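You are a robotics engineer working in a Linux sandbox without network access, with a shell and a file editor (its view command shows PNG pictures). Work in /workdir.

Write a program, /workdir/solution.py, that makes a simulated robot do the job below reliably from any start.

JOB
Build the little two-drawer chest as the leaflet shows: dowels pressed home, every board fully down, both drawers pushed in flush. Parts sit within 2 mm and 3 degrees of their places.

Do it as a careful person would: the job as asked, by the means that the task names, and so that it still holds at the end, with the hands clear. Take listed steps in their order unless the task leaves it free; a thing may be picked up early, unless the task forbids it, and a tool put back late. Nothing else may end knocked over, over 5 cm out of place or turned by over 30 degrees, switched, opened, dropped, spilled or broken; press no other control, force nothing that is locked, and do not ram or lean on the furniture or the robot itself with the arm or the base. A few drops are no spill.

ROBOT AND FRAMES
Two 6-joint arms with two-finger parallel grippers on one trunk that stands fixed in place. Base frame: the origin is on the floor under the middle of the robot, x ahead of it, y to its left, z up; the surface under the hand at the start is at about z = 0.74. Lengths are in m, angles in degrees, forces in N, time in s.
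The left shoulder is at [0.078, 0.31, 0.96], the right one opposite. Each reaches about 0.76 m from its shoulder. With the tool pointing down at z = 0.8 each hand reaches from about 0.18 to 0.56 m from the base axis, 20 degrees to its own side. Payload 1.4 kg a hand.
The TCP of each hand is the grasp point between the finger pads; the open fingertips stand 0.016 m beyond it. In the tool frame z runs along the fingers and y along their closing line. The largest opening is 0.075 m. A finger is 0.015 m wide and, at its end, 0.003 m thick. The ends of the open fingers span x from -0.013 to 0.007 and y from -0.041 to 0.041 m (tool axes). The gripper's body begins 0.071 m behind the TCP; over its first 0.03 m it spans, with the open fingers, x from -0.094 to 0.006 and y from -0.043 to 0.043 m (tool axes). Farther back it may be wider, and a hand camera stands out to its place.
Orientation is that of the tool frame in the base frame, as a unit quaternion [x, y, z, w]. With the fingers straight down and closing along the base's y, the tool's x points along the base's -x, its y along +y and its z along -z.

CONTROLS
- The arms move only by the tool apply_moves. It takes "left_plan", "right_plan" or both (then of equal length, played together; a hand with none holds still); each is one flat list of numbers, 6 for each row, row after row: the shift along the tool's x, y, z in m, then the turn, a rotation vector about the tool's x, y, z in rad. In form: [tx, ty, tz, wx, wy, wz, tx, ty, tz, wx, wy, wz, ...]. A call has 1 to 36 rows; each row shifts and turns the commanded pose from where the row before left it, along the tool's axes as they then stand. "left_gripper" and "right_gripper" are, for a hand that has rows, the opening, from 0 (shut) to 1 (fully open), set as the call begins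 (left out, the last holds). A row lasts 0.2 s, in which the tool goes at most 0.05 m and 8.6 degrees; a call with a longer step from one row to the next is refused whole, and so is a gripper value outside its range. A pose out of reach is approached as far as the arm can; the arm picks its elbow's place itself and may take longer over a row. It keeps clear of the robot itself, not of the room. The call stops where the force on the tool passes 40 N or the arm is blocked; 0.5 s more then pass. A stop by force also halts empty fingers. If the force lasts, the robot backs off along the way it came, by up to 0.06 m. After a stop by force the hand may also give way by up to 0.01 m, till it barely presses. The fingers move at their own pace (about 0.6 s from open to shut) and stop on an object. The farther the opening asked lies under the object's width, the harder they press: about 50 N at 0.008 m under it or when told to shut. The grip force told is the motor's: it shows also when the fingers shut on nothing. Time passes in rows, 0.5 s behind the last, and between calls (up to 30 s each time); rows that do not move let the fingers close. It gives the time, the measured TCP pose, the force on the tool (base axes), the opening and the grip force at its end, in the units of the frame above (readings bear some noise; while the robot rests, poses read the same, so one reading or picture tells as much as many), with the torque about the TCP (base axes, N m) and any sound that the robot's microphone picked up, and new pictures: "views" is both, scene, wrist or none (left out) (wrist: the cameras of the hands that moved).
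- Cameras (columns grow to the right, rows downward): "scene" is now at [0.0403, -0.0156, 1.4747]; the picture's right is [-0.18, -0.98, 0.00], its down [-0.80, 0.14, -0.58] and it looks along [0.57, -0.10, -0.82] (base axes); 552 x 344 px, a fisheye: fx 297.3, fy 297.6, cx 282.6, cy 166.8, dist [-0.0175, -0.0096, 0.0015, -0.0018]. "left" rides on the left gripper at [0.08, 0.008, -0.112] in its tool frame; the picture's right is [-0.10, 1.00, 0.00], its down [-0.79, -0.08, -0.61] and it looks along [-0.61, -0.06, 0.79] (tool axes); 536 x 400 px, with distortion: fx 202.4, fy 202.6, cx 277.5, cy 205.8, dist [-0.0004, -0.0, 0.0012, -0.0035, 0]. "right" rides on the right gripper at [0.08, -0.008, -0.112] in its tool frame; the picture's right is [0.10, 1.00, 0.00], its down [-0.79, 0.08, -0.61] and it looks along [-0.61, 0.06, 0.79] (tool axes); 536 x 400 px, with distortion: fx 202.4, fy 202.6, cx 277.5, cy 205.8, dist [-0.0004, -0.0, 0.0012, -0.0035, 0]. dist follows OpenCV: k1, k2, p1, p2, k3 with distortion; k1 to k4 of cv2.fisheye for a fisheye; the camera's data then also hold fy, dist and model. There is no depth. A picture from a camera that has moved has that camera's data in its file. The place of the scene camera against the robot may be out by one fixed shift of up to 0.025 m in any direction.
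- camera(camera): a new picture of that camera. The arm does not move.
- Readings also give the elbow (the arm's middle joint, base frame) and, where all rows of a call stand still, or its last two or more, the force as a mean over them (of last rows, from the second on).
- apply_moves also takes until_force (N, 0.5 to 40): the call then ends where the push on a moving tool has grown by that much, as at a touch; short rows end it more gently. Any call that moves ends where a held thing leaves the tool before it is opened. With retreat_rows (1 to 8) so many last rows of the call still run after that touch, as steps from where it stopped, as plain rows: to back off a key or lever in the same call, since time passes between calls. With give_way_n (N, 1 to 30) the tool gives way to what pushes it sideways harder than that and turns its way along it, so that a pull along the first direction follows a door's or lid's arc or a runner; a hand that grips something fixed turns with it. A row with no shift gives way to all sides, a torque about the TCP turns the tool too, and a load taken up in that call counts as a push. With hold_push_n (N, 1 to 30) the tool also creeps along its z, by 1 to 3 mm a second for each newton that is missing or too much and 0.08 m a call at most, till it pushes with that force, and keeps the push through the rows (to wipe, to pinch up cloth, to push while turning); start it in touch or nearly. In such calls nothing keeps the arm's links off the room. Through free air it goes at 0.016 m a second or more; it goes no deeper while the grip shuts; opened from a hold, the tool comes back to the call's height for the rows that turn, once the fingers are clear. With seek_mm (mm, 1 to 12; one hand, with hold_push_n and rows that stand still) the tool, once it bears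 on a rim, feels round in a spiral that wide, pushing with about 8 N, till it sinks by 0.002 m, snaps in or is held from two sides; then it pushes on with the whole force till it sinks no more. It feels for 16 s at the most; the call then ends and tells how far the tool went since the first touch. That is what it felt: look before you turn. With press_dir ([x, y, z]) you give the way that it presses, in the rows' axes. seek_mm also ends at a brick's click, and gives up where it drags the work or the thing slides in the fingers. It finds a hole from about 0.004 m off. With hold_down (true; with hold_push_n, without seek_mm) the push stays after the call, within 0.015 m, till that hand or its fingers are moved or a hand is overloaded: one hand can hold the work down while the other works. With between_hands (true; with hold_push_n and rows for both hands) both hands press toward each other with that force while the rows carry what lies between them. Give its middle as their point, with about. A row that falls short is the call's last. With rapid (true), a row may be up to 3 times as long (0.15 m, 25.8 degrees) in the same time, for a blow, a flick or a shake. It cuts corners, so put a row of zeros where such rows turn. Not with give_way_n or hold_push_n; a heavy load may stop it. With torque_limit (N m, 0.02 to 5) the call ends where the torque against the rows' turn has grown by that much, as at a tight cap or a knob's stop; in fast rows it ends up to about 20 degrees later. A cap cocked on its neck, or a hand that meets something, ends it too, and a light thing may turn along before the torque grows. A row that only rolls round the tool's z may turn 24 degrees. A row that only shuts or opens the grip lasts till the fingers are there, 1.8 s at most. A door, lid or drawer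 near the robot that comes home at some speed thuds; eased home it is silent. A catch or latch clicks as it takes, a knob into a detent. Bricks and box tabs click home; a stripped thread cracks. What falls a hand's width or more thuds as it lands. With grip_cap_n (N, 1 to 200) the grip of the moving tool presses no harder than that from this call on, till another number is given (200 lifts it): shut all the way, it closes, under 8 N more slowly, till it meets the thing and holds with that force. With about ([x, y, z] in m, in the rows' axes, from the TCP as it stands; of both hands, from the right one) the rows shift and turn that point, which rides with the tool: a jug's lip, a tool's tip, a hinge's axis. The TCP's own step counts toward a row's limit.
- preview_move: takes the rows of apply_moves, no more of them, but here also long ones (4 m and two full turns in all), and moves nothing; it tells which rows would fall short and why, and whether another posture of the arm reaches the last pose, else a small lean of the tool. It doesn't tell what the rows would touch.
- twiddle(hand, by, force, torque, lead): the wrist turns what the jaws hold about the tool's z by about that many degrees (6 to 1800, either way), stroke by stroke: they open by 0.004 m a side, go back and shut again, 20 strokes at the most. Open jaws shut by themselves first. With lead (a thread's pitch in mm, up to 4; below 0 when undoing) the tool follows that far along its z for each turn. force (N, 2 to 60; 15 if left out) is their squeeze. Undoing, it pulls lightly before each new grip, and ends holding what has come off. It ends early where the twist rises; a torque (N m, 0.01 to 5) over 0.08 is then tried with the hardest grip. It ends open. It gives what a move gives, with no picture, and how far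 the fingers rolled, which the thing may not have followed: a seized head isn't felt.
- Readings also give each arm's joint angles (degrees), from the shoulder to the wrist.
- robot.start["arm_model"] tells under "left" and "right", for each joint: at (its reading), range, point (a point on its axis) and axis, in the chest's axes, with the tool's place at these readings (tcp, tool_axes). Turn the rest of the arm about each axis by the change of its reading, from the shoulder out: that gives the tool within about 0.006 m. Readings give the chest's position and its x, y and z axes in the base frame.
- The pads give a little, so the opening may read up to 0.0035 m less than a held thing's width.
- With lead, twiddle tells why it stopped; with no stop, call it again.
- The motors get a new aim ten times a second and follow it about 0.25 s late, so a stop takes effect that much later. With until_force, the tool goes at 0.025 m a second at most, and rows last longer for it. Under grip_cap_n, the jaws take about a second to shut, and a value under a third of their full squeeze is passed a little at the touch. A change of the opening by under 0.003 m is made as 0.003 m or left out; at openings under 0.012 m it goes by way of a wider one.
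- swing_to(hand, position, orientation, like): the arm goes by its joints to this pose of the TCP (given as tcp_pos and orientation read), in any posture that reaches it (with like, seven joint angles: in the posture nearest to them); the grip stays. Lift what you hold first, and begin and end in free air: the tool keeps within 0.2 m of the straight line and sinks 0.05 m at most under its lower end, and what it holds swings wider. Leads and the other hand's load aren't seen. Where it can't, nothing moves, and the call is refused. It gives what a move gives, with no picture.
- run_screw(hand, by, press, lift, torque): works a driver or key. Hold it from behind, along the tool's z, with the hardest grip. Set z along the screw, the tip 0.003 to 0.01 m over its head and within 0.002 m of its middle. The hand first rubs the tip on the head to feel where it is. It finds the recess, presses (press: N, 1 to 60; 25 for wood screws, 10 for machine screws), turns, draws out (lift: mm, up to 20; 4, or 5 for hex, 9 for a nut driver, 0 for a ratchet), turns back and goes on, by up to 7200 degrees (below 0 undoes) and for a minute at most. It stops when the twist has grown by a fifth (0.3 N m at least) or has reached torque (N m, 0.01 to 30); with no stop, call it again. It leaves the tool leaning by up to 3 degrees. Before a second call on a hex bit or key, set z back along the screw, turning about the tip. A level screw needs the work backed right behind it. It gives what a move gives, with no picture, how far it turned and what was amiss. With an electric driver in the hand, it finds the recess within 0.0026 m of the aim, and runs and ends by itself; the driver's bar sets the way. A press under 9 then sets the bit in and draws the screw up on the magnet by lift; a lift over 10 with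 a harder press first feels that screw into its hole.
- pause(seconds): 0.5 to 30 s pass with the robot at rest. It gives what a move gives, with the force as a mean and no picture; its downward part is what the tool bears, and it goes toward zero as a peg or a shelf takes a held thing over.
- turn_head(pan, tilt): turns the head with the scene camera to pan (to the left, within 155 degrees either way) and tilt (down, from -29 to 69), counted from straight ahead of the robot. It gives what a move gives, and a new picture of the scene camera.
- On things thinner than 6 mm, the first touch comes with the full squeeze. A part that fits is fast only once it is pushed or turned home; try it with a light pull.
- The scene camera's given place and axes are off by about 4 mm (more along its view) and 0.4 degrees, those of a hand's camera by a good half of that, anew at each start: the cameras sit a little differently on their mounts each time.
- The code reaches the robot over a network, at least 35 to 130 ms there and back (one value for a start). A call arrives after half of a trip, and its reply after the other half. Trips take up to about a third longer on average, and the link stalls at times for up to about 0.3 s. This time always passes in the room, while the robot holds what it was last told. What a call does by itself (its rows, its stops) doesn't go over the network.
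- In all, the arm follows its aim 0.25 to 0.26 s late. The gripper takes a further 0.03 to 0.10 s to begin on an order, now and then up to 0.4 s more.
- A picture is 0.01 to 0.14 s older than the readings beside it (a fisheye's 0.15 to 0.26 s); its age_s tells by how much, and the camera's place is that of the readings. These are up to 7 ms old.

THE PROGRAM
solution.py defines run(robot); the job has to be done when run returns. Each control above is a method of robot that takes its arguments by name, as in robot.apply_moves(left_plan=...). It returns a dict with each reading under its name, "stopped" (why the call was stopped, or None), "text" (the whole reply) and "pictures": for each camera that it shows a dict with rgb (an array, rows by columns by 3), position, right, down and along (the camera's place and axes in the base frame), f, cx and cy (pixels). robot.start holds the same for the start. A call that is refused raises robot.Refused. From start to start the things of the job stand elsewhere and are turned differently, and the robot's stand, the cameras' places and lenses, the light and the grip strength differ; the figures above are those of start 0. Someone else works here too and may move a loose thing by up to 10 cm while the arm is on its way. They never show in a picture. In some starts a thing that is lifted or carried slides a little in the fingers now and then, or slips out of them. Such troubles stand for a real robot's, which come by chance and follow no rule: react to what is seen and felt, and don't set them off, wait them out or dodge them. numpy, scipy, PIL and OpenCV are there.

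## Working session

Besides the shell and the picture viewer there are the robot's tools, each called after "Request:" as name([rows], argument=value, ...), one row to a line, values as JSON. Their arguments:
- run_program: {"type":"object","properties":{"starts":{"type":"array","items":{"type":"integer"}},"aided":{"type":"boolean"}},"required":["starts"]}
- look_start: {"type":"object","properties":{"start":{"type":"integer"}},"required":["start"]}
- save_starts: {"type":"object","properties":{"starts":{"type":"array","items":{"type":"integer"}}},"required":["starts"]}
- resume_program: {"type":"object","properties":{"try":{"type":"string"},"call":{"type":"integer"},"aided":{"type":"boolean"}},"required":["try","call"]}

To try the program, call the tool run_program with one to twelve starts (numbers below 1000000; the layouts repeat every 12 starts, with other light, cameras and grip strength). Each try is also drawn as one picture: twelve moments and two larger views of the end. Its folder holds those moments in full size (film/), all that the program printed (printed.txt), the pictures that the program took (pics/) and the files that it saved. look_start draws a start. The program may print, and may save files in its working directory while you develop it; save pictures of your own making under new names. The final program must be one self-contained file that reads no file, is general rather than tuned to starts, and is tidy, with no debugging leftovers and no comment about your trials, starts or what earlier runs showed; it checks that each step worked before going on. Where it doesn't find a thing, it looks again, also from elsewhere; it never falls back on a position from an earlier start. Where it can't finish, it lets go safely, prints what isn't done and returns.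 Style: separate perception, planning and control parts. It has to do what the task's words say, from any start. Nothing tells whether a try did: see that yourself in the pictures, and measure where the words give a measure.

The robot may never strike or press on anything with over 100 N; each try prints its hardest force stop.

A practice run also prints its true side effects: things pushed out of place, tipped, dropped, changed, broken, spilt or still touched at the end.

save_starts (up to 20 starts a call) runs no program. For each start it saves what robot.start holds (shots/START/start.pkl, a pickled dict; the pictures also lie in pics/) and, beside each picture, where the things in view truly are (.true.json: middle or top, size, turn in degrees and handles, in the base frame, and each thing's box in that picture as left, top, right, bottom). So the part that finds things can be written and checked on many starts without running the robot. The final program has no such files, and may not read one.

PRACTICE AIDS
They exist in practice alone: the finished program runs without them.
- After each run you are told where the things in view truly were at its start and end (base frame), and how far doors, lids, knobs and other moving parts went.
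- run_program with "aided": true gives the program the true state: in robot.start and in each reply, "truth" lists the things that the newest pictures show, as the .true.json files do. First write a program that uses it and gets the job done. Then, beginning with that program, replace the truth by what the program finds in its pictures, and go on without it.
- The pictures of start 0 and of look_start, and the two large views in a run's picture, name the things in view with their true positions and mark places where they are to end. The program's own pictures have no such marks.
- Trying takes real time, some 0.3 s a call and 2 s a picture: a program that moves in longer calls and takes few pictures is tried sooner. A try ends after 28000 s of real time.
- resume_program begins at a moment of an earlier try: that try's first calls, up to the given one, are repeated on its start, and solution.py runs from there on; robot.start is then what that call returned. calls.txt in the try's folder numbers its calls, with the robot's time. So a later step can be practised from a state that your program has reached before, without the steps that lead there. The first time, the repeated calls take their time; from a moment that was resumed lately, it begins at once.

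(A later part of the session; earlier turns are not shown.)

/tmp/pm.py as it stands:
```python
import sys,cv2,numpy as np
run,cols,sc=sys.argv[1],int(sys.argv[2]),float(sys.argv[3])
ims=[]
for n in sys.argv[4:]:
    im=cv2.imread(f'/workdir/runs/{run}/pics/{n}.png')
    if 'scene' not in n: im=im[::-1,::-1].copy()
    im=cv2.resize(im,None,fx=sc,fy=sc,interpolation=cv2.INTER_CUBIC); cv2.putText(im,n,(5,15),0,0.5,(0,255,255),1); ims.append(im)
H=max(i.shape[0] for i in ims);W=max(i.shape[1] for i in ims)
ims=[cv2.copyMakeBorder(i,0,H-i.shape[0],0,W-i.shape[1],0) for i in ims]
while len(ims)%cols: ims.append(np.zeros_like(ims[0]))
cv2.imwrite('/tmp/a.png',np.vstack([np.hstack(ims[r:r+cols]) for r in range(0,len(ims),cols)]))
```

Request:
run_program(starts=[1032,1033,1034,1035,1036,1037,1038,1039,1040,1041,1042,1043])

```text
start 1032: the program ran to its end; ended at 1997 s after 996 calls; force stops 0; side effects: none; picture: runs/059_start1032/film.png
truly, at the start (base frame, m): chest plinth middle [0.62, 0.015, 0.757], turned -90.0 degrees; chest side middle [0.535, 0.294, 0.791], turned -90.0 degrees; chest partition middle [0.528, 0.2, 0.791], turned -90.0 degrees; chest side middle [0.535, 0.247, 0.791], turned -90.0 degrees; hardboard back middle [0.535, 0.337, 0.786], turned 0.0 degrees; chest top middle [0.435, 0.015, 0.794], turned -90.0 degrees; trinket drawer middle [0.451, -0.265, 0.785], turned -90.0 degrees; trinket drawer middle [0.623, -0.265, 0.785], turned -90.0 degrees; fluted dowel middle [0.51, -0.143, 0.753], turned 88.0 degrees; fluted dowel middle [0.46, -0.189, 0.753], turned 73.0 degrees; fluted dowel middle [0.709, -0.187, 0.753], turned 15.0 degrees; fluted dowel middle [0.67, -0.186, 0.753], turned -4.0 degrees; fluted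 dowel middle [0.737, -0.126, 0.744], turned 5.0 degrees; fluted dowel middle [0.534, -0.136, 0.753], turned 57.0 degrees; blue work board middle [0.535, 0.015, 0.757], turned -90.0 degrees; purple t-shirt middle [0.579, 0.557, 0.773], its own corners (two of the hem, then the upper outer ends) [[0.601, 0.501, 0.741], [0.554, 0.551, 0.741], [0.59, 0.663, 0.744], [0.615, 0.585, 0.741]], the middle of its top edge [0.609, 0.57, 0.802], 18% lying open
truly, at the end (base frame, m): chest plinth middle [0.619, 0.015, 0.757], turned -90.0 degrees; chest side middle [0.62, 0.143, 0.808], turned -90.0 degrees; chest partition middle [0.613, 0.015, 0.808], turned -90.0 degrees; chest side middle [0.619, -0.113, 0.808], turned -90.0 degrees; chest top middle [0.619, 0.015, 0.861], turned -90.0 degrees; trinket drawer middle [0.602, 0.079, 0.802], turned -91.0 degrees; trinket drawer middle [0.601, -0.049, 0.802], turned -90.0 degrees; folded teal t-shirt middle [0.56, -0.483, 0.771], turned -89.0 degrees; purple t-shirt middle [0.579, 0.557, 0.773], its own corners (two of the hem, then the upper outer ends) [[0.601, 0.501, 0.741], [0.554, 0.551, 0.741], [0.59, 0.663, 0.744], [0.615, 0.585, 0.741]], the middle of its top edge [0.609, 0.57, 0.802], 18% lying open; folded teal t-shirt middle [0.568, -0.478, 0.75], turned -91.0 degrees

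start 1033: the program ran to its end; ended at 1888 s after 959 calls; force stops 0; side effects: none; picture: runs/059_start1033/film.png
truly, at the start (base frame, m): chest plinth middle [0.585, 0.1, 0.757], turned -90.0 degrees; chest side middle [0.5, 0.379, 0.791], turned -90.0 degrees; chest partition middle [0.493, 0.285, 0.791], turned -90.0 degrees; chest side middle [0.5, 0.332, 0.791], turned -90.0 degrees; hardboard back middle [0.5, 0.422, 0.786], turned 0.0 degrees; chest top middle [0.4, 0.1, 0.794], turned -90.0 degrees; trinket drawer middle [0.415, -0.18, 0.785], turned -90.0 degrees; trinket drawer middle [0.56, -0.184, 0.785], turned 174.0 degrees; fluted dowel middle [0.445, -0.107, 0.753], turned 38.0 degrees; fluted dowel middle [0.377, -0.053, 0.753], turned 71.0 degrees; fluted dowel middle [0.698, 0.02, 0.744], turned 135.0 degrees; fluted dowel middle [0.385, -0.107, 0.753], turned -83.0 degrees; blue work board middle [0.5, 0.1, 0.757], turned -90.0 degrees; folded teal t-shirt middle [0.51, -0.433, 0.771], turned -89.0 degrees; folded teal t-shirt middle [0.518, -0.428, 0.75], turned -91.0 degrees
truly, at the end (base frame, m): chest plinth middle [0.579, 0.1, 0.757], turned -90.0 degrees; chest side middle [0.579, 0.228, 0.808], turned -90.0 degrees; chest partition middle [0.572, 0.1, 0.808], turned -90.0 degrees; chest side middle [0.578, -0.028, 0.808], turned -90.0 degrees; chest top middle [0.578, 0.1, 0.861], turned -90.0 degrees; trinket drawer middle [0.561, 0.164, 0.802], turned -90.0 degrees; trinket drawer middle [0.561, 0.037, 0.802], turned -91.0 degrees; folded teal t-shirt middle [0.51, -0.433, 0.771], turned -89.0 degrees; purple t-shirt middle [0.529, 0.608, 0.773], its own corners (two of the hem, then the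 upper outer ends) [[0.551, 0.551, 0.741], [0.504, 0.601, 0.741], [0.539, 0.713, 0.744], [0.565, 0.636, 0.741]], the middle of its top edge [0.559, 0.62, 0.802], 18% lying open; folded teal t-shirt middle [0.518, -0.428, 0.75], turned -91.0 degrees

start 1034: the program ran to its end; ended at 2502 s after 1209 calls; force stops 0; side effects: none; picture: runs/059_start1034/film.png
truly, at the start (base frame, m): chest plinth middle [0.585, 0.2, 0.757], turned -90.0 degrees; chest side middle [0.5, 0.479, 0.791], turned -90.0 degrees; chest partition middle [0.493, 0.385, 0.791], turned -90.0 degrees; chest side middle [0.5, 0.432, 0.791], turned -90.0 degrees; hardboard back middle [0.5, 0.522, 0.786], turned 0.0 degrees; chest top middle [0.4, 0.2, 0.794], turned -90.0 degrees; trinket drawer middle [0.394, -0.1, 0.785], turned -7.0 degrees; trinket drawer middle [0.587, -0.08, 0.785], turned -90.0 degrees; fluted dowel middle [0.48, 0.022, 0.767], turned -76.0 degrees; fluted dowel middle [0.58, 0.053, 0.753], turned 52.0 degrees; fluted dowel middle [0.69, -0.043, 0.744], turned -18.0 degrees; folded teal t-shirt middle [0.51, -0.333, 0.771], turned -89.0 degrees; folded teal t-shirt middle [0.518, -0.328, 0.75], turned -91.0 degrees; purple t-shirt middle [0.529, 0.707, 0.773], its own corners (two of the hem, then the upper outer ends) [[0.551, 0.651, 0.741], [0.504, 0.701, 0.741], [0.54, 0.813, 0.744], [0.565, 0.735, 0.741]], the middle of its top edge [0.559, 0.72, 0.802], 18% lying open
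truly, at the end (base frame, m): chest plinth middle [0.587, 0.202, 0.757], turned -89.0 degrees; chest side middle [0.586, 0.33, 0.808], turned -90.0 degrees; chest partition middle [0.58, 0.202, 0.808], turned -90.0 degrees; chest side middle [0.588, 0.074, 0.808], turned -89.0 degrees; chest top middle [0.586, 0.202, 0.861], turned -89.0 degrees; trinket drawer middle [0.57, 0.138, 0.802], turned -89.0 degrees; trinket drawer middle [0.569, 0.266, 0.802], turned -90.0 degrees; purple t-shirt middle [0.529, 0.707, 0.773], its own corners (two of the hem, then the upper outer ends) [[0.551, 0.651, 0.741], [0.504, 0.701, 0.741], [0.54, 0.813, 0.744], [0.565, 0.735, 0.741]], the middle of its top edge [0.559, 0.72, 0.802], 18% lying open; folded teal t-shirt middle [0.51, -0.333, 0.771], turned -89.0 degrees; folded teal t-shirt middle [0.518, -0.328, 0.75], turned -91.0 degrees; blue work board middle [0.5, 0.2, 0.757], turned -90.0 degrees
Trying again: the left fingers have missed their hold
Trying again: the right fingers have missed their hold
Trying again: the left fingers have missed their hold
Trying again: the back has not found its grooves

start 1035: the program ran to its end; ended at 1706 s after 921 calls; force stops 0; side effects: none; picture: runs/059_start1035/film.png
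truly, at the start (base frame, m): chest plinth middle [0.6, 0.04, 0.757], turned -90.0 degrees; chest side middle [0.516, 0.32, 0.791], turned -90.0 degrees; chest partition middle [0.509, 0.226, 0.791], turned -90.0 degrees; chest side middle [0.516, 0.273, 0.791], turned -90.0 degrees; hardboard back middle [0.516, 0.363, 0.786], turned 0.0 degrees; chest top middle [0.415, 0.041, 0.794], turned -90.0 degrees; trinket drawer middle [0.447, -0.275, 0.785], turned -92.0 degrees; trinket drawer middle [0.601, -0.24, 0.785], turned -90.0 degrees; fluted dowel middle [0.508, -0.168, 0.753], turned -148.0 degrees; fluted dowel middle [0.691, -0.105, 0.753], turned 167.0 degrees; fluted dowel middle [0.457, -0.179, 0.753], turned -43.0 degrees; fluted dowel middle [0.396, -0.113, 0.753], turned 98.0 degrees; blue work board middle [0.515, 0.041, 0.757], turned -90.0 degrees
truly, at the end (base frame, m): chest plinth middle [0.597, 0.042, 0.757], turned -90.0 degrees; chest side middle [0.599, 0.17, 0.808], turned -91.0 degrees; chest partition middle [0.591, 0.042, 0.808], turned -91.0 degrees; chest side middle [0.596, -0.086, 0.808], turned -91.0 degrees; chest top middle [0.597, 0.042, 0.861], turned -91.0 degrees; trinket drawer middle [0.578, -0.022, 0.802], turned -90.0 degrees; trinket drawer middle [0.58, 0.106, 0.802], turned -91.0 degrees; folded teal t-shirt middle [0.51, -0.483, 0.771], turned -89.0 degrees; purple t-shirt middle [0.529, 0.557, 0.773], its own corners (two of the hem, then the upper outer ends) [[0.551, 0.501, 0.741], [0.504, 0.551, 0.741], [0.54, 0.663, 0.744], [0.565, 0.585, 0.741]], the middle of its top edge [0.559, 0.57, 0.802], 18% lying open; folded teal t-shirt middle [0.518, -0.478, 0.75], turned -91.0 degrees
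Trying again: the drawer has caught on its way in

start 1036: the program ran to its end; ended at 2188 s after 1113 calls; force stops 0; side effects: none; picture: runs/059_start1036/film.png
truly, at the start (base frame, m): chest plinth middle [0.584, 0.198, 0.757], turned -89.0 degrees; chest side middle [0.493, 0.475, 0.791], turned -89.0 degrees; chest partition middle [0.488, 0.381, 0.791], turned -89.0 degrees; chest side middle [0.494, 0.428, 0.791], turned -89.0 degrees; hardboard back middle [0.492, 0.518, 0.786], turned 1.0 degrees; chest top middle [0.399, 0.193, 0.794], turned -89.0 degrees; trinket drawer middle [0.377, -0.116, 0.785], turned -76.0 degrees; trinket drawer middle [0.542, -0.086, 0.785], turned 17.0 degrees; fluted dowel middle [0.437, -0.013, 0.753], turned 87.0 degrees; fluted dowel middle [0.398, -0.015, 0.753], turned -171.0 degrees; fluted dowel middle [0.474, 0.041, 0.753], turned 84.0 degrees; fluted dowel middle [0.702, 0.056, 0.744], turned -166.0 degrees; blue work board middle [0.499, 0.196, 0.757], turned -89.0 degrees; folded teal t-shirt middle [0.51, -0.333, 0.771], turned -89.0 degrees; folded teal t-shirt middle [0.518, -0.328, 0.75], turned -91.0 degrees
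truly, at the end (base frame, m): chest plinth middle [0.581, 0.196, 0.757], turned -89.0 degrees; chest side middle [0.579, 0.324, 0.808], turned -89.0 degrees; chest partition middle [0.575, 0.196, 0.808], turned -89.0 degrees; chest side middle [0.583, 0.069, 0.808], turned -89.0 degrees; chest top middle [0.581, 0.196, 0.861], turned -89.0 degrees; trinket drawer middle [0.562, 0.261, 0.802], turned -90.0 degrees; trinket drawer middle [0.563, 0.132, 0.802], turned -88.0 degrees; purple t-shirt middle [0.529, 0.707, 0.773], its own corners (two of the hem, then the upper outer ends) [[0.551, 0.651, 0.741], [0.504, 0.701, 0.741], [0.54, 0.813, 0.744], [0.565, 0.735, 0.741]], the middle of its top edge [0.559, 0.72, 0.802], 18% lying open; folded teal t-shirt middle [0.51, -0.333, 0.771], turned -89.0 degrees; folded teal t-shirt middle [0.518, -0.328, 0.75], turned -91.0 degrees; blue work board middle [0.495, 0.195, 0.757], turned -89.0 degrees
Trying again: the top is not fully down
Trying again: the drawer is not where it was

start 1037: the program ran to its end; ended at 2412 s after 1233 calls; force stops 0; side effects: none; picture: runs/059_start1037/film.png
truly, at the start (base frame, m): chest plinth middle [0.597, 0.155, 0.757], turned -91.0 degrees; chest side middle [0.518, 0.436, 0.791], turned -91.0 degrees; chest partition middle [0.509, 0.342, 0.791], turned -91.0 degrees; chest side middle [0.517, 0.389, 0.791], turned -91.0 degrees; hardboard back middle [0.519, 0.479, 0.786], turned -1.0 degrees; chest top middle [0.412, 0.159, 0.794], turned -91.0 degrees; trinket drawer middle [0.421, -0.121, 0.785], turned -91.0 degrees; trinket drawer middle [0.613, -0.173, 0.785], turned -96.0 degrees; fluted dowel middle [0.408, -0.019, 0.767], turned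 -91.0 degrees; fluted dowel middle [0.487, -0.048, 0.753], turned 76.0 degrees; fluted dowel middle [0.497, 0.025, 0.753], turned 10.0 degrees; blue work board middle [0.512, 0.157, 0.757], turned -91.0 degrees; folded teal t-shirt middle [0.51, -0.383, 0.771], turned -89.0 degrees; folded teal t-shirt middle [0.518, -0.378, 0.75], turned -91.0 degrees
truly, at the end (base frame, m): chest plinth middle [0.593, 0.154, 0.757], turned -92.0 degrees; chest side middle [0.597, 0.282, 0.808], turned -91.0 degrees; chest partition middle [0.587, 0.154, 0.808], turned -92.0 degrees; chest side middle [0.59, 0.026, 0.808], turned -91.0 degrees; chest top middle [0.593, 0.154, 0.861], turned -92.0 degrees; trinket drawer middle [0.577, 0.218, 0.802], turned -92.0 degrees; trinket drawer middle [0.574, 0.09, 0.802], turned -91.0 degrees; folded teal t-shirt middle [0.51, -0.383, 0.771], turned -89.0 degrees; purple t-shirt middle [0.529, 0.658, 0.773], its own corners (two of the hem, then the upper outer ends) [[0.551, 0.601, 0.741], [0.504, 0.651, 0.741], [0.539, 0.763, 0.744], [0.565, 0.686, 0.741]], the middle of its top edge [0.559, 0.67, 0.802], 18% lying open; folded teal t-shirt middle [0.518, -0.378, 0.75], turned -91.0 degrees
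Trying again: the left side is not fully down
Trying again: the left side is not fully down
Trying again: the back has not found its grooves
Trying again: the back has not found its grooves
Trying again: the back has not found the first groove
Trying again: the back has not found its grooves
Trying again: the back is not fully down

start 1038: the program ran to its end; ended at 2070 s after 1082 calls; force stops 0; side effects: none; picture: runs/059_start1038/film.png
truly, at the start (base frame, m): chest plinth middle [0.588, -0.048, 0.757], turned -92.0 degrees; chest side middle [0.512, 0.234, 0.791], turned -92.0 degrees; chest partition middle [0.503, 0.14, 0.791], turned -92.0 degrees; chest side middle [0.511, 0.187, 0.791], turned -92.0 degrees; hardboard back middle [0.514, 0.277, 0.786], turned -2.0 degrees; chest top middle [0.403, -0.041, 0.794], turned -92.0 degrees; trinket drawer middle [0.401, -0.335, 0.785], turned -156.0 degrees; trinket drawer middle [0.58, -0.328, 0.785], turned -92.0 degrees; fluted dowel middle [0.42, -0.194, 0.753], turned 112.0 degrees; fluted dowel middle [0.537, -0.196, 0.753], turned 50.0 degrees; fluted dowel middle [0.682, -0.267, 0.75], turned -33.0 degrees; blue work board middle [0.503, -0.045, 0.757], turned -92.0 degrees; purple t-shirt middle [0.529, 0.457, 0.773], its own corners (two of the hem, then the upper outer ends) [[0.551, 0.401, 0.741], [0.504, 0.451, 0.741], [0.54, 0.563, 0.744], [0.565, 0.485, 0.741]], the middle of its top edge [0.559, 0.47, 0.802], 18% lying open
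truly, at the end (base frame, m): chest plinth middle [0.589, -0.046, 0.757], turned -91.0 degrees; chest side middle [0.591, 0.082, 0.808], turned -91.0 degrees; chest partition middle [0.582, -0.046, 0.808], turned -91.0 degrees; chest side middle [0.587, -0.173, 0.808], turned -90.0 degrees; chest top middle [0.588, -0.046, 0.861], turned -91.0 degrees; trinket drawer middle [0.571, 0.019, 0.802], turned -92.0 degrees; trinket drawer middle [0.57, -0.109, 0.802], turned -90.0 degrees; folded teal t-shirt middle [0.51, -0.583, 0.771], turned -89.0 degrees; purple t-shirt middle [0.529, 0.457, 0.773], its own corners (two of the hem, then the upper outer ends) [[0.551, 0.401, 0.741], [0.504, 0.451, 0.741], [0.54, 0.563, 0.744], [0.565, 0.485, 0.741]], the middle of its top edge [0.559, 0.47, 0.802], 18% lying open; folded teal t-shirt middle [0.518, -0.578, 0.75], turned -91.0 degrees
Trying again: the top sits badly in the fingers
Trying again: stopped in row 6 (right hand): the held thing left the tool
Trying again: the drawer is not where it was
Trying again: the drawer is not where it was
Trying again: the drawer is not where it was

start 1039: the program ran to its end; ended at 1922 s after 957 calls; force stops 0; side effects: none; picture: runs/059_start1039/film.png
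truly, at the start (base frame, m): chest plinth middle [0.571, 0.168, 0.757], turned -89.0 degrees; chest side middle [0.482, 0.446, 0.791], turned -89.0 degrees; chest partition middle [0.477, 0.352, 0.791], turned -89.0 degrees; chest side middle [0.483, 0.399, 0.791], turned -89.0 degrees; hardboard back middle [0.482, 0.489, 0.786], turned 1.0 degrees; chest top middle [0.386, 0.166, 0.794], turned -89.0 degrees; trinket drawer middle [0.404, -0.114, 0.785], turned -89.0 degrees; trinket drawer middle [0.607, -0.119, 0.785], turned -146.0 degrees; fluted dowel middle [0.395, -0.045, 0.753], turned 62.0 degrees; fluted dowel middle [0.483, 0.054, 0.753], turned 76.0 degrees; fluted dowel middle [0.678, 0.117, 0.744], turned 14.0 degrees; folded teal t-shirt middle [0.51, -0.383, 0.771], turned -89.0 degrees; folded teal t-shirt middle [0.518, -0.378, 0.75], turned -91.0 degrees; purple t-shirt middle [0.529, 0.658, 0.773], its own corners (two of the hem, then the upper outer ends) [[0.551, 0.601, 0.741], [0.504, 0.651, 0.741], [0.539, 0.763, 0.744], [0.565, 0.686, 0.741]], the middle of its top edge [0.559, 0.67, 0.802], 18% lying open
truly, at the end (base frame, m): chest plinth middle [0.57, 0.169, 0.757], turned -89.0 degrees; chest side middle [0.568, 0.297, 0.808], turned -89.0 degrees; chest partition middle [0.563, 0.169, 0.808], turned -89.0 degrees; chest side middle [0.571, 0.041, 0.808], turned -89.0 degrees; chest top middle [0.569, 0.169, 0.861], turned -89.0 degrees; trinket drawer middle [0.551, 0.232, 0.802], turned -89.0 degrees; trinket drawer middle [0.553, 0.105, 0.802], turned -89.0 degrees; folded teal t-shirt middle [0.51, -0.383, 0.771], turned -89.0 degrees; purple t-shirt middle [0.529, 0.658, 0.773], its own corners (two of the hem, then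 the upper outer ends) [[0.551, 0.601, 0.741], [0.504, 0.651, 0.741], [0.539, 0.763, 0.744], [0.565, 0.686, 0.741]], the middle of its top edge [0.559, 0.67, 0.802], 18% lying open; folded teal t-shirt middle [0.518, -0.378, 0.75], turned -91.0 degrees; blue work board middle [0.485, 0.168, 0.757], turned -89.0 degrees
Trying again: the back has not found its grooves

start 1040: the program ran to its end; ended at 2142 s after 1057 calls; force stops 0; side effects: none; picture: runs/059_start1040/film.png
truly, at the start (base frame, m): chest plinth middle [0.6, -0.012, 0.757], turned -91.0 degrees; chest side middle [0.521, 0.269, 0.791], turned -91.0 degrees; chest partition middle [0.512, 0.175, 0.791], turned -91.0 degrees; chest side middle [0.52, 0.222, 0.791], turned -91.0 degrees; hardboard back middle [0.522, 0.312, 0.786], turned -1.0 degrees; chest top middle [0.415, -0.008, 0.794], turned -91.0 degrees; trinket drawer middle [0.425, -0.288, 0.785], turned -91.0 degrees; trinket drawer middle [0.568, -0.29, 0.785], turned 178.0 degrees; fluted dowel middle [0.429, -0.216, 0.753], turned 95.0 degrees; fluted dowel middle [0.628, -0.167, 0.753], turned 60.0 degrees; fluted dowel middle [0.597, -0.163, 0.753], turned 101.0 degrees; fluted dowel middle [0.651, -0.228, 0.753], turned 146.0 degrees; blue work board middle [0.515, -0.01, 0.757], turned -91.0 degrees; folded teal t-shirt middle [0.51, -0.533, 0.771], turned -89.0 degrees; folded teal t-shirt middle [0.518, -0.528, 0.75], turned -91.0 degrees
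truly, at the end (base frame, m): chest plinth middle [0.601, -0.015, 0.757], turned -92.0 degrees; chest side middle [0.604, 0.113, 0.808], turned -92.0 degrees; chest partition middle [0.594, -0.015, 0.808], turned -92.0 degrees; chest side middle [0.597, -0.143, 0.808], turned -92.0 degrees; chest top middle [0.6, -0.015, 0.861], turned -92.0 degrees; trinket drawer middle [0.585, 0.049, 0.802], turned -92.0 degrees; trinket drawer middle [0.581, -0.078, 0.802], turned -91.0 degrees; folded teal t-shirt middle [0.51, -0.533, 0.771], turned -89.0 degrees; purple t-shirt middle [0.529, 0.507, 0.773], its own corners (two of the hem, then the upper outer ends) [[0.551, 0.451, 0.741], [0.504, 0.501, 0.741], [0.54, 0.613, 0.744], [0.565, 0.535, 0.741]], the middle of its top edge [0.559, 0.52, 0.802], 18% lying open; folded teal t-shirt middle [0.518, -0.528, 0.75], turned -91.0 degrees

start 1041: the program ran to its end; ended at 1949 s after 985 calls; force stops 0; side effects: none; picture: runs/059_start1041/film.png
truly, at the start (base frame, m): chest plinth middle [0.585, 0.1, 0.757], turned -90.0 degrees; chest side middle [0.5, 0.379, 0.791], turned -90.0 degrees; chest partition middle [0.493, 0.285, 0.791], turned -90.0 degrees; chest side middle [0.5, 0.332, 0.791], turned -90.0 degrees; hardboard back middle [0.5, 0.422, 0.786], turned 0.0 degrees; chest top middle [0.4, 0.1, 0.794], turned -90.0 degrees; trinket drawer middle [0.415, -0.18, 0.785], turned -90.0 degrees; trinket drawer middle [0.582, -0.2, 0.785], turned 78.0 degrees; fluted dowel middle [0.492, -0.018, 0.753], turned -57.0 degrees; fluted dowel middle [0.442, -0.048, 0.753], turned -50.0 degrees; fluted dowel middle [0.478, -0.049, 0.753], turned 87.0 degrees; fluted dowel middle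 [0.522, -0.103, 0.753], turned 95.0 degrees; blue work board middle [0.5, 0.1, 0.757], turned -90.0 degrees; folded teal t-shirt middle [0.51, -0.433, 0.771], turned -89.0 degrees; folded teal t-shirt middle [0.518, -0.428, 0.75], turned -91.0 degrees
truly, at the end (base frame, m): chest plinth middle [0.586, 0.098, 0.757], turned -91.0 degrees; chest side middle [0.588, 0.225, 0.808], turned -91.0 degrees; chest partition middle [0.58, 0.098, 0.808], turned -91.0 degrees; chest side middle [0.585, -0.031, 0.808], turned -91.0 degrees; chest top middle [0.586, 0.097, 0.861], turned -91.0 degrees; trinket drawer middle [0.568, 0.162, 0.802], turned -92.0 degrees; trinket drawer middle [0.568, 0.034, 0.802], turned -91.0 degrees; folded teal t-shirt middle [0.51, -0.433, 0.771], turned -89.0 degrees; purple t-shirt middle [0.529, 0.608, 0.773], its own corners (two of the hem, then the upper outer ends) [[0.551, 0.551, 0.741], [0.504, 0.601, 0.741], [0.539, 0.713, 0.744], [0.565, 0.636, 0.741]], the middle of its top edge [0.559, 0.62, 0.802], 18% lying open; folded teal t-shirt middle [0.518, -0.428, 0.75], turned -91.0 degrees
Trying again: stopped in row 7 (right hand): the held thing left the tool
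Trying again: stopped in row 5 (left hand): the held thing left the tool

start 1042: the program ran to its end; ended at 1849 s after 918 calls; force stops 0; side effects: none; picture: runs/059_start1042/film.png
truly, at the start (base frame, m): chest plinth middle [0.585, -0.05, 0.757], turned -90.0 degrees; chest side middle [0.5, 0.229, 0.791], turned -90.0 degrees; chest partition middle [0.493, 0.135, 0.791], turned -90.0 degrees; chest side middle [0.5, 0.182, 0.791], turned -90.0 degrees; hardboard back middle [0.5, 0.272, 0.786], turned 0.0 degrees; chest top middle [0.4, -0.05, 0.794], turned -90.0 degrees; trinket drawer middle [0.397, -0.354, 0.785], turned -157.0 degrees; trinket drawer middle [0.687, -0.345, 0.785], turned -104.0 degrees; fluted dowel middle [0.416, -0.201, 0.753], turned -71.0 degrees; fluted dowel middle [0.44, -0.228, 0.767], turned -90.0 degrees; fluted dowel middle [0.557, -0.292, 0.753], turned -79.0 degrees; fluted dowel middle [0.707, -0.132, 0.744], turned -21.0 degrees; purple t-shirt middle [0.529, 0.458, 0.773], its own corners (two of the hem, then the upper outer ends) [[0.551, 0.401, 0.741], [0.504, 0.451, 0.741], [0.539, 0.563, 0.744], [0.565, 0.486, 0.741]], the middle of its top edge [0.559, 0.47, 0.802], 18% lying open; folded teal t-shirt middle [0.51, -0.583, 0.771], turned -89.0 degrees; folded teal t-shirt middle [0.519, -0.578, 0.75], turned -91.0 degrees
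truly, at the end (base frame, m): chest plinth middle [0.592, -0.053, 0.757], turned -90.0 degrees; chest side middle [0.591, 0.075, 0.808], turned -90.0 degrees; chest partition middle [0.585, -0.053, 0.808], turned -90.0 degrees; chest side middle [0.592, -0.181, 0.808], turned -90.0 degrees; chest top middle [0.591, -0.053, 0.861], turned -90.0 degrees; trinket drawer middle [0.575, -0.117, 0.802], turned -89.0 degrees; trinket drawer middle [0.574, 0.011, 0.802], turned -89.0 degrees; folded teal t-shirt middle [0.51, -0.583, 0.771], turned -89.0 degrees; purple t-shirt middle [0.529, 0.458, 0.773], its own corners (two of the hem, then the upper outer ends) [[0.551, 0.401, 0.741], [0.504, 0.451, 0.741], [0.539, 0.563, 0.744], [0.565, 0.486, 0.741]], the middle of its top edge [0.559, 0.47, 0.802], 18% lying open; folded teal t-shirt middle [0.519, -0.578, 0.75], turned -91.0 degrees

start 1043: the program ran to its end; ended at 2188 s after 1116 calls; force stops 0; side effects: none; picture: runs/059_start1043/film.png
truly, at the start (base frame, m): chest plinth middle [0.635, -0.05, 0.757], turned -90.0 degrees; chest side middle [0.55, 0.229, 0.791], turned -90.0 degrees; chest partition middle [0.543, 0.135, 0.791], turned -90.0 degrees; chest side middle [0.55, 0.182, 0.791], turned -90.0 degrees; hardboard back middle [0.55, 0.272, 0.786], turned 0.0 degrees; chest top middle [0.45, -0.05, 0.794], turned -90.0 degrees; trinket drawer middle [0.424, -0.352, 0.785], turned -138.0 degrees; trinket drawer middle [0.642, -0.362, 0.785], turned -101.0 degrees; fluted dowel middle [0.552, -0.256, 0.753], turned 55.0 degrees; fluted dowel middle [0.703, -0.229, 0.753], turned -54.0 degrees; fluted dowel middle [0.45, -0.205, 0.753], turned 82.0 degrees;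 fluted dowel middle [0.743, -0.127, 0.744], turned 2.0 degrees; fluted dowel middle [0.556, -0.204, 0.753], turned 70.0 degrees; purple t-shirt middle [0.579, 0.457, 0.773], its own corners (two of the hem, then the upper outer ends) [[0.601, 0.401, 0.741], [0.554, 0.451, 0.741], [0.59, 0.563, 0.744], [0.615, 0.485, 0.741]], the middle of its top edge [0.609, 0.47, 0.802], 18% lying open; blue work board middle [0.55, -0.05, 0.757], turned -90.0 degrees
truly, at the end (base frame, m): chest plinth middle [0.638, -0.052, 0.757], turned -91.0 degrees; chest side middle [0.639, 0.076, 0.808], turned -91.0 degrees; chest partition middle [0.631, -0.052, 0.808], turned -91.0 degrees; chest side middle [0.637, -0.18, 0.808], turned -91.0 degrees; chest top middle [0.637, -0.052, 0.861], turned -91.0 degrees; trinket drawer middle [0.621, 0.012, 0.802], turned -91.0 degrees; trinket drawer middle [0.62, -0.116, 0.802], turned -90.0 degrees; folded teal t-shirt middle [0.56, -0.583, 0.771], turned -89.0 degrees; purple t-shirt middle [0.579, 0.457, 0.773], its own corners (two of the hem, then the upper outer ends) [[0.601, 0.401, 0.741], [0.554, 0.451, 0.741], [0.59, 0.563, 0.744], [0.615, 0.485, 0.741]], the middle of its top edge [0.609, 0.47, 0.802], 18% lying open; folded teal t-shirt middle [0.568, -0.578, 0.75], turned -91.0 degrees
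Trying again: the drawer has caught on its way in
Trying again: the drawer has caught on its way in
```

```bash
cd /workdir && ls runs/059_start1032 runs/059_start1032/film && cat runs/059_start1032/printed.txt && for d in runs/059_*; do echo $d; cat $d/printed.txt | head -20; done
```

```text
runs/059_start1032:
calls.txt
film
film.png
pics
printed.txt
solution.py

runs/059_start1032/film:
00_0s.png
01_47s.png
02_93s.png
03_185s.png
04_295s.png
05_459s.png
06_626s.png
07_775s.png
08_957s.png
09_1309s.png
10_1621s.png
11_1997s.png
runs/059_start1032
runs/059_start1033
runs/059_start1034
Trying again: the left fingers have missed their hold
Trying again: the right fingers have missed their hold
Trying again: the left fingers have missed their hold
Trying again: the back has not found its grooves
runs/059_start1035
Trying again: the drawer has caught on its way in
runs/059_start1036
Trying again: the top is not fully down
Trying again: the drawer is not where it was
runs/059_start1037
Trying again: the left side is not fully down
Trying again: the left side is not fully down
Trying again: the back has not found its grooves
Trying again: the back has not found its grooves
Trying again: the back has not found the first groove
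Trying again: the back has not found its grooves
Trying again: the back is not fully down
runs/059_start1038
Trying again: the top sits badly in the fingers
Trying again: stopped in row 6 (right hand): the held thing left the tool
Trying again: the drawer is not where it was
Trying again: the drawer is not where it was
Trying again: the drawer is not where it was
runs/059_start1039
Trying again: the back has not found its grooves
runs/059_start1040
runs/059_start1041
Trying again: stopped in row 7 (right hand): the held thing left the tool
Trying again: stopped in row 5 (left hand): the held thing left the tool
runs/059_start1042
runs/059_start1043
Trying again: the drawer has caught on its way in
Trying again: the drawer has caught on its way in
```

View /workdir/runs/059_start1037/film.png

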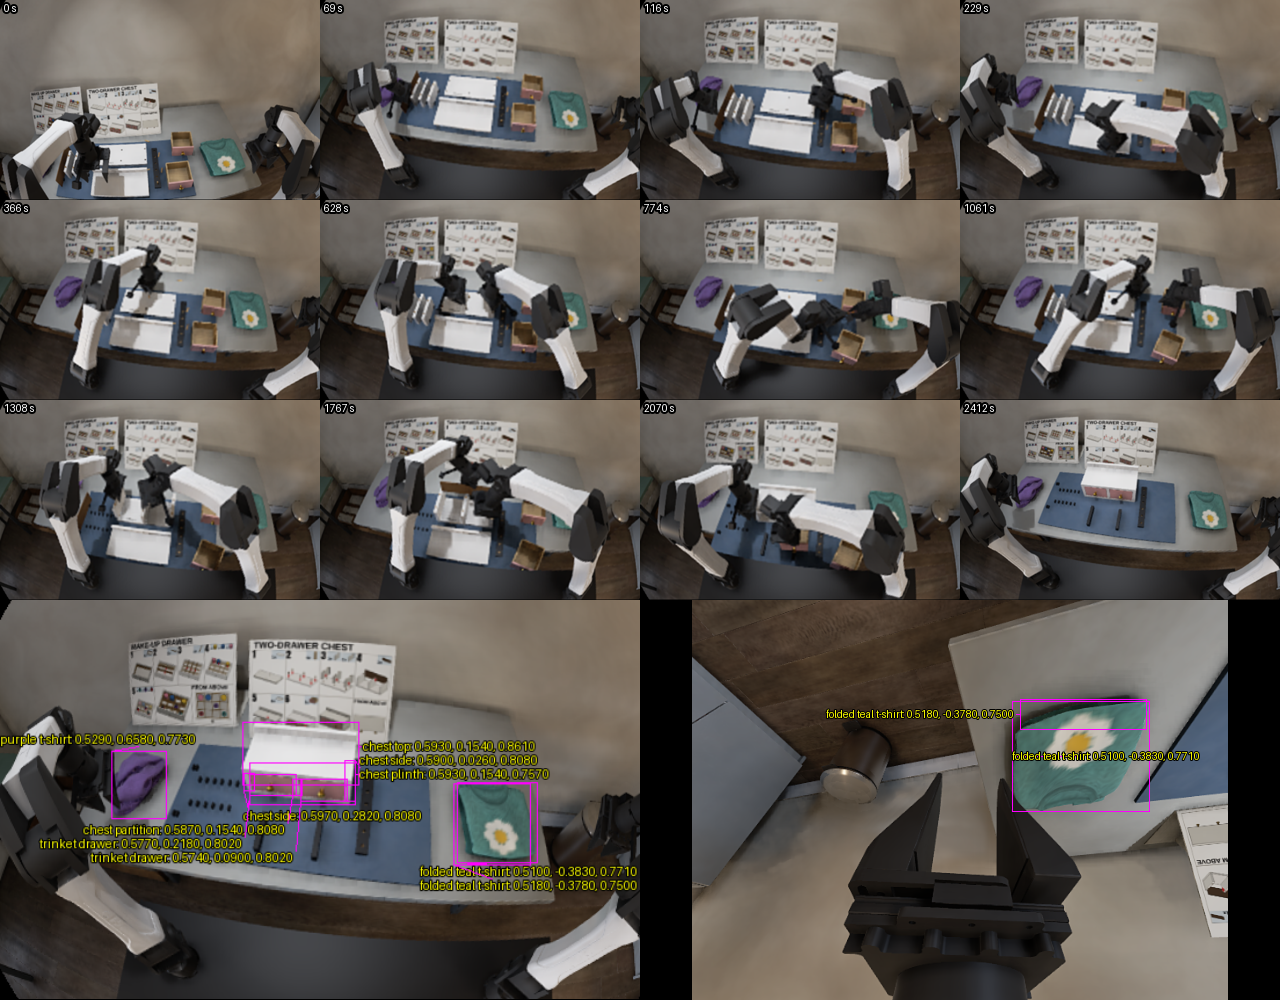

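```bash
cd /workdir && head -30 runs/059_start1032/calls.txt | cut -c1-220; ls runs/059_start1032/pics | head; ls runs/059_start1032/pics | wc -l; cat runs/059_start1032/pics/$(ls runs/059_start1032/pics | grep json | sed -n 50p); cat dev/pm.py
```

```text
1 2.8 s apply_moves
2 4.3 s turn_head
3 10.6 s apply_moves
4 11.4 s apply_moves
5 13.4 s apply_moves
6 16.5 s apply_moves
7 17.3 s apply_moves
8 22.0 s apply_moves
9 22.8 s apply_moves
10 26.9 s apply_moves
11 27.8 s apply_moves
12 31.1 s apply_moves
13 31.9 s apply_moves
14 36.0 s apply_moves
15 40.2 s apply_moves
16 41.0 s apply_moves
17 43.1 s apply_moves
18 46.0 s apply_moves
19 46.8 s apply_moves
20 51.1 s apply_moves
21 51.9 s apply_moves
22 54.1 s apply_moves
23 55.0 s apply_moves
24 58.2 s apply_moves
25 59.1 s apply_moves
26 63.4 s apply_moves
27 66.8 s apply_moves
28 67.6 s apply_moves
29 71.3 s apply_moves
30 72.5 s apply_moves
000_left.json
000_left.png
000_right.json
000_right.png
000_scene.json
000_scene.png
002_scene.json
002_scene.png
005_left.json
005_left.png
724
{"position": [0.3138, -0.0707, 1.0122], "right": [0.7305, 0.6815, -0.0449], "down": [0.5834, -0.5885, 0.5597], "along": [0.355, -0.435, -0.8275], "f": 202.4, "cx": 277.5, "cy": 205.8, "fy": 202.6, "dist": [-0.0004, -0.0, 0.0012, -0.0035, 0], "model": "radial", "age_s": 0.028}import sys,cv2,numpy as np,glob
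run,cols,sc=sys.argv[1],int(sys.argv[2]),float(sys.argv[3]); ims=[]
for a in sys.argv[4:]:
    n,*c=a.split(':'); f=sorted(glob.glob(f'/workdir/runs/{run}/pics/{int(n.rstrip("lrs")):03d}_{n[-1] if n[-1] in "lrs" else "?"}*.png'))[0]; im=cv2.imread(f)
    if c: x,y,w,h=map(int,c[0].split(',')); im=im[y:y+h,x:x+w]
    im=cv2.resize(im,None,fx=sc,fy=sc,interpolation=cv2.INTER_AREA if sc<1 else cv2.INTER_CUBIC); cv2.putText(im,n,(5,im.shape[0]-6),0,0.5,(0,255,255),1); ims.append(im)
H=max(i.shape[0] for i in ims);W=max(i.shape[1] for i in ims)
ims=[cv2.copyMakeBorder(i,0,H-i.shape[0],0,W-i.shape[1],0) for i in ims]
while len(ims)%cols: ims.append(np.zeros_like(ims[0]))
cv2.imwrite('/tmp/a.png',np.vstack([np.hstack(ims[r:r+cols]) for r in range(0,len(ims),cols)]))
```

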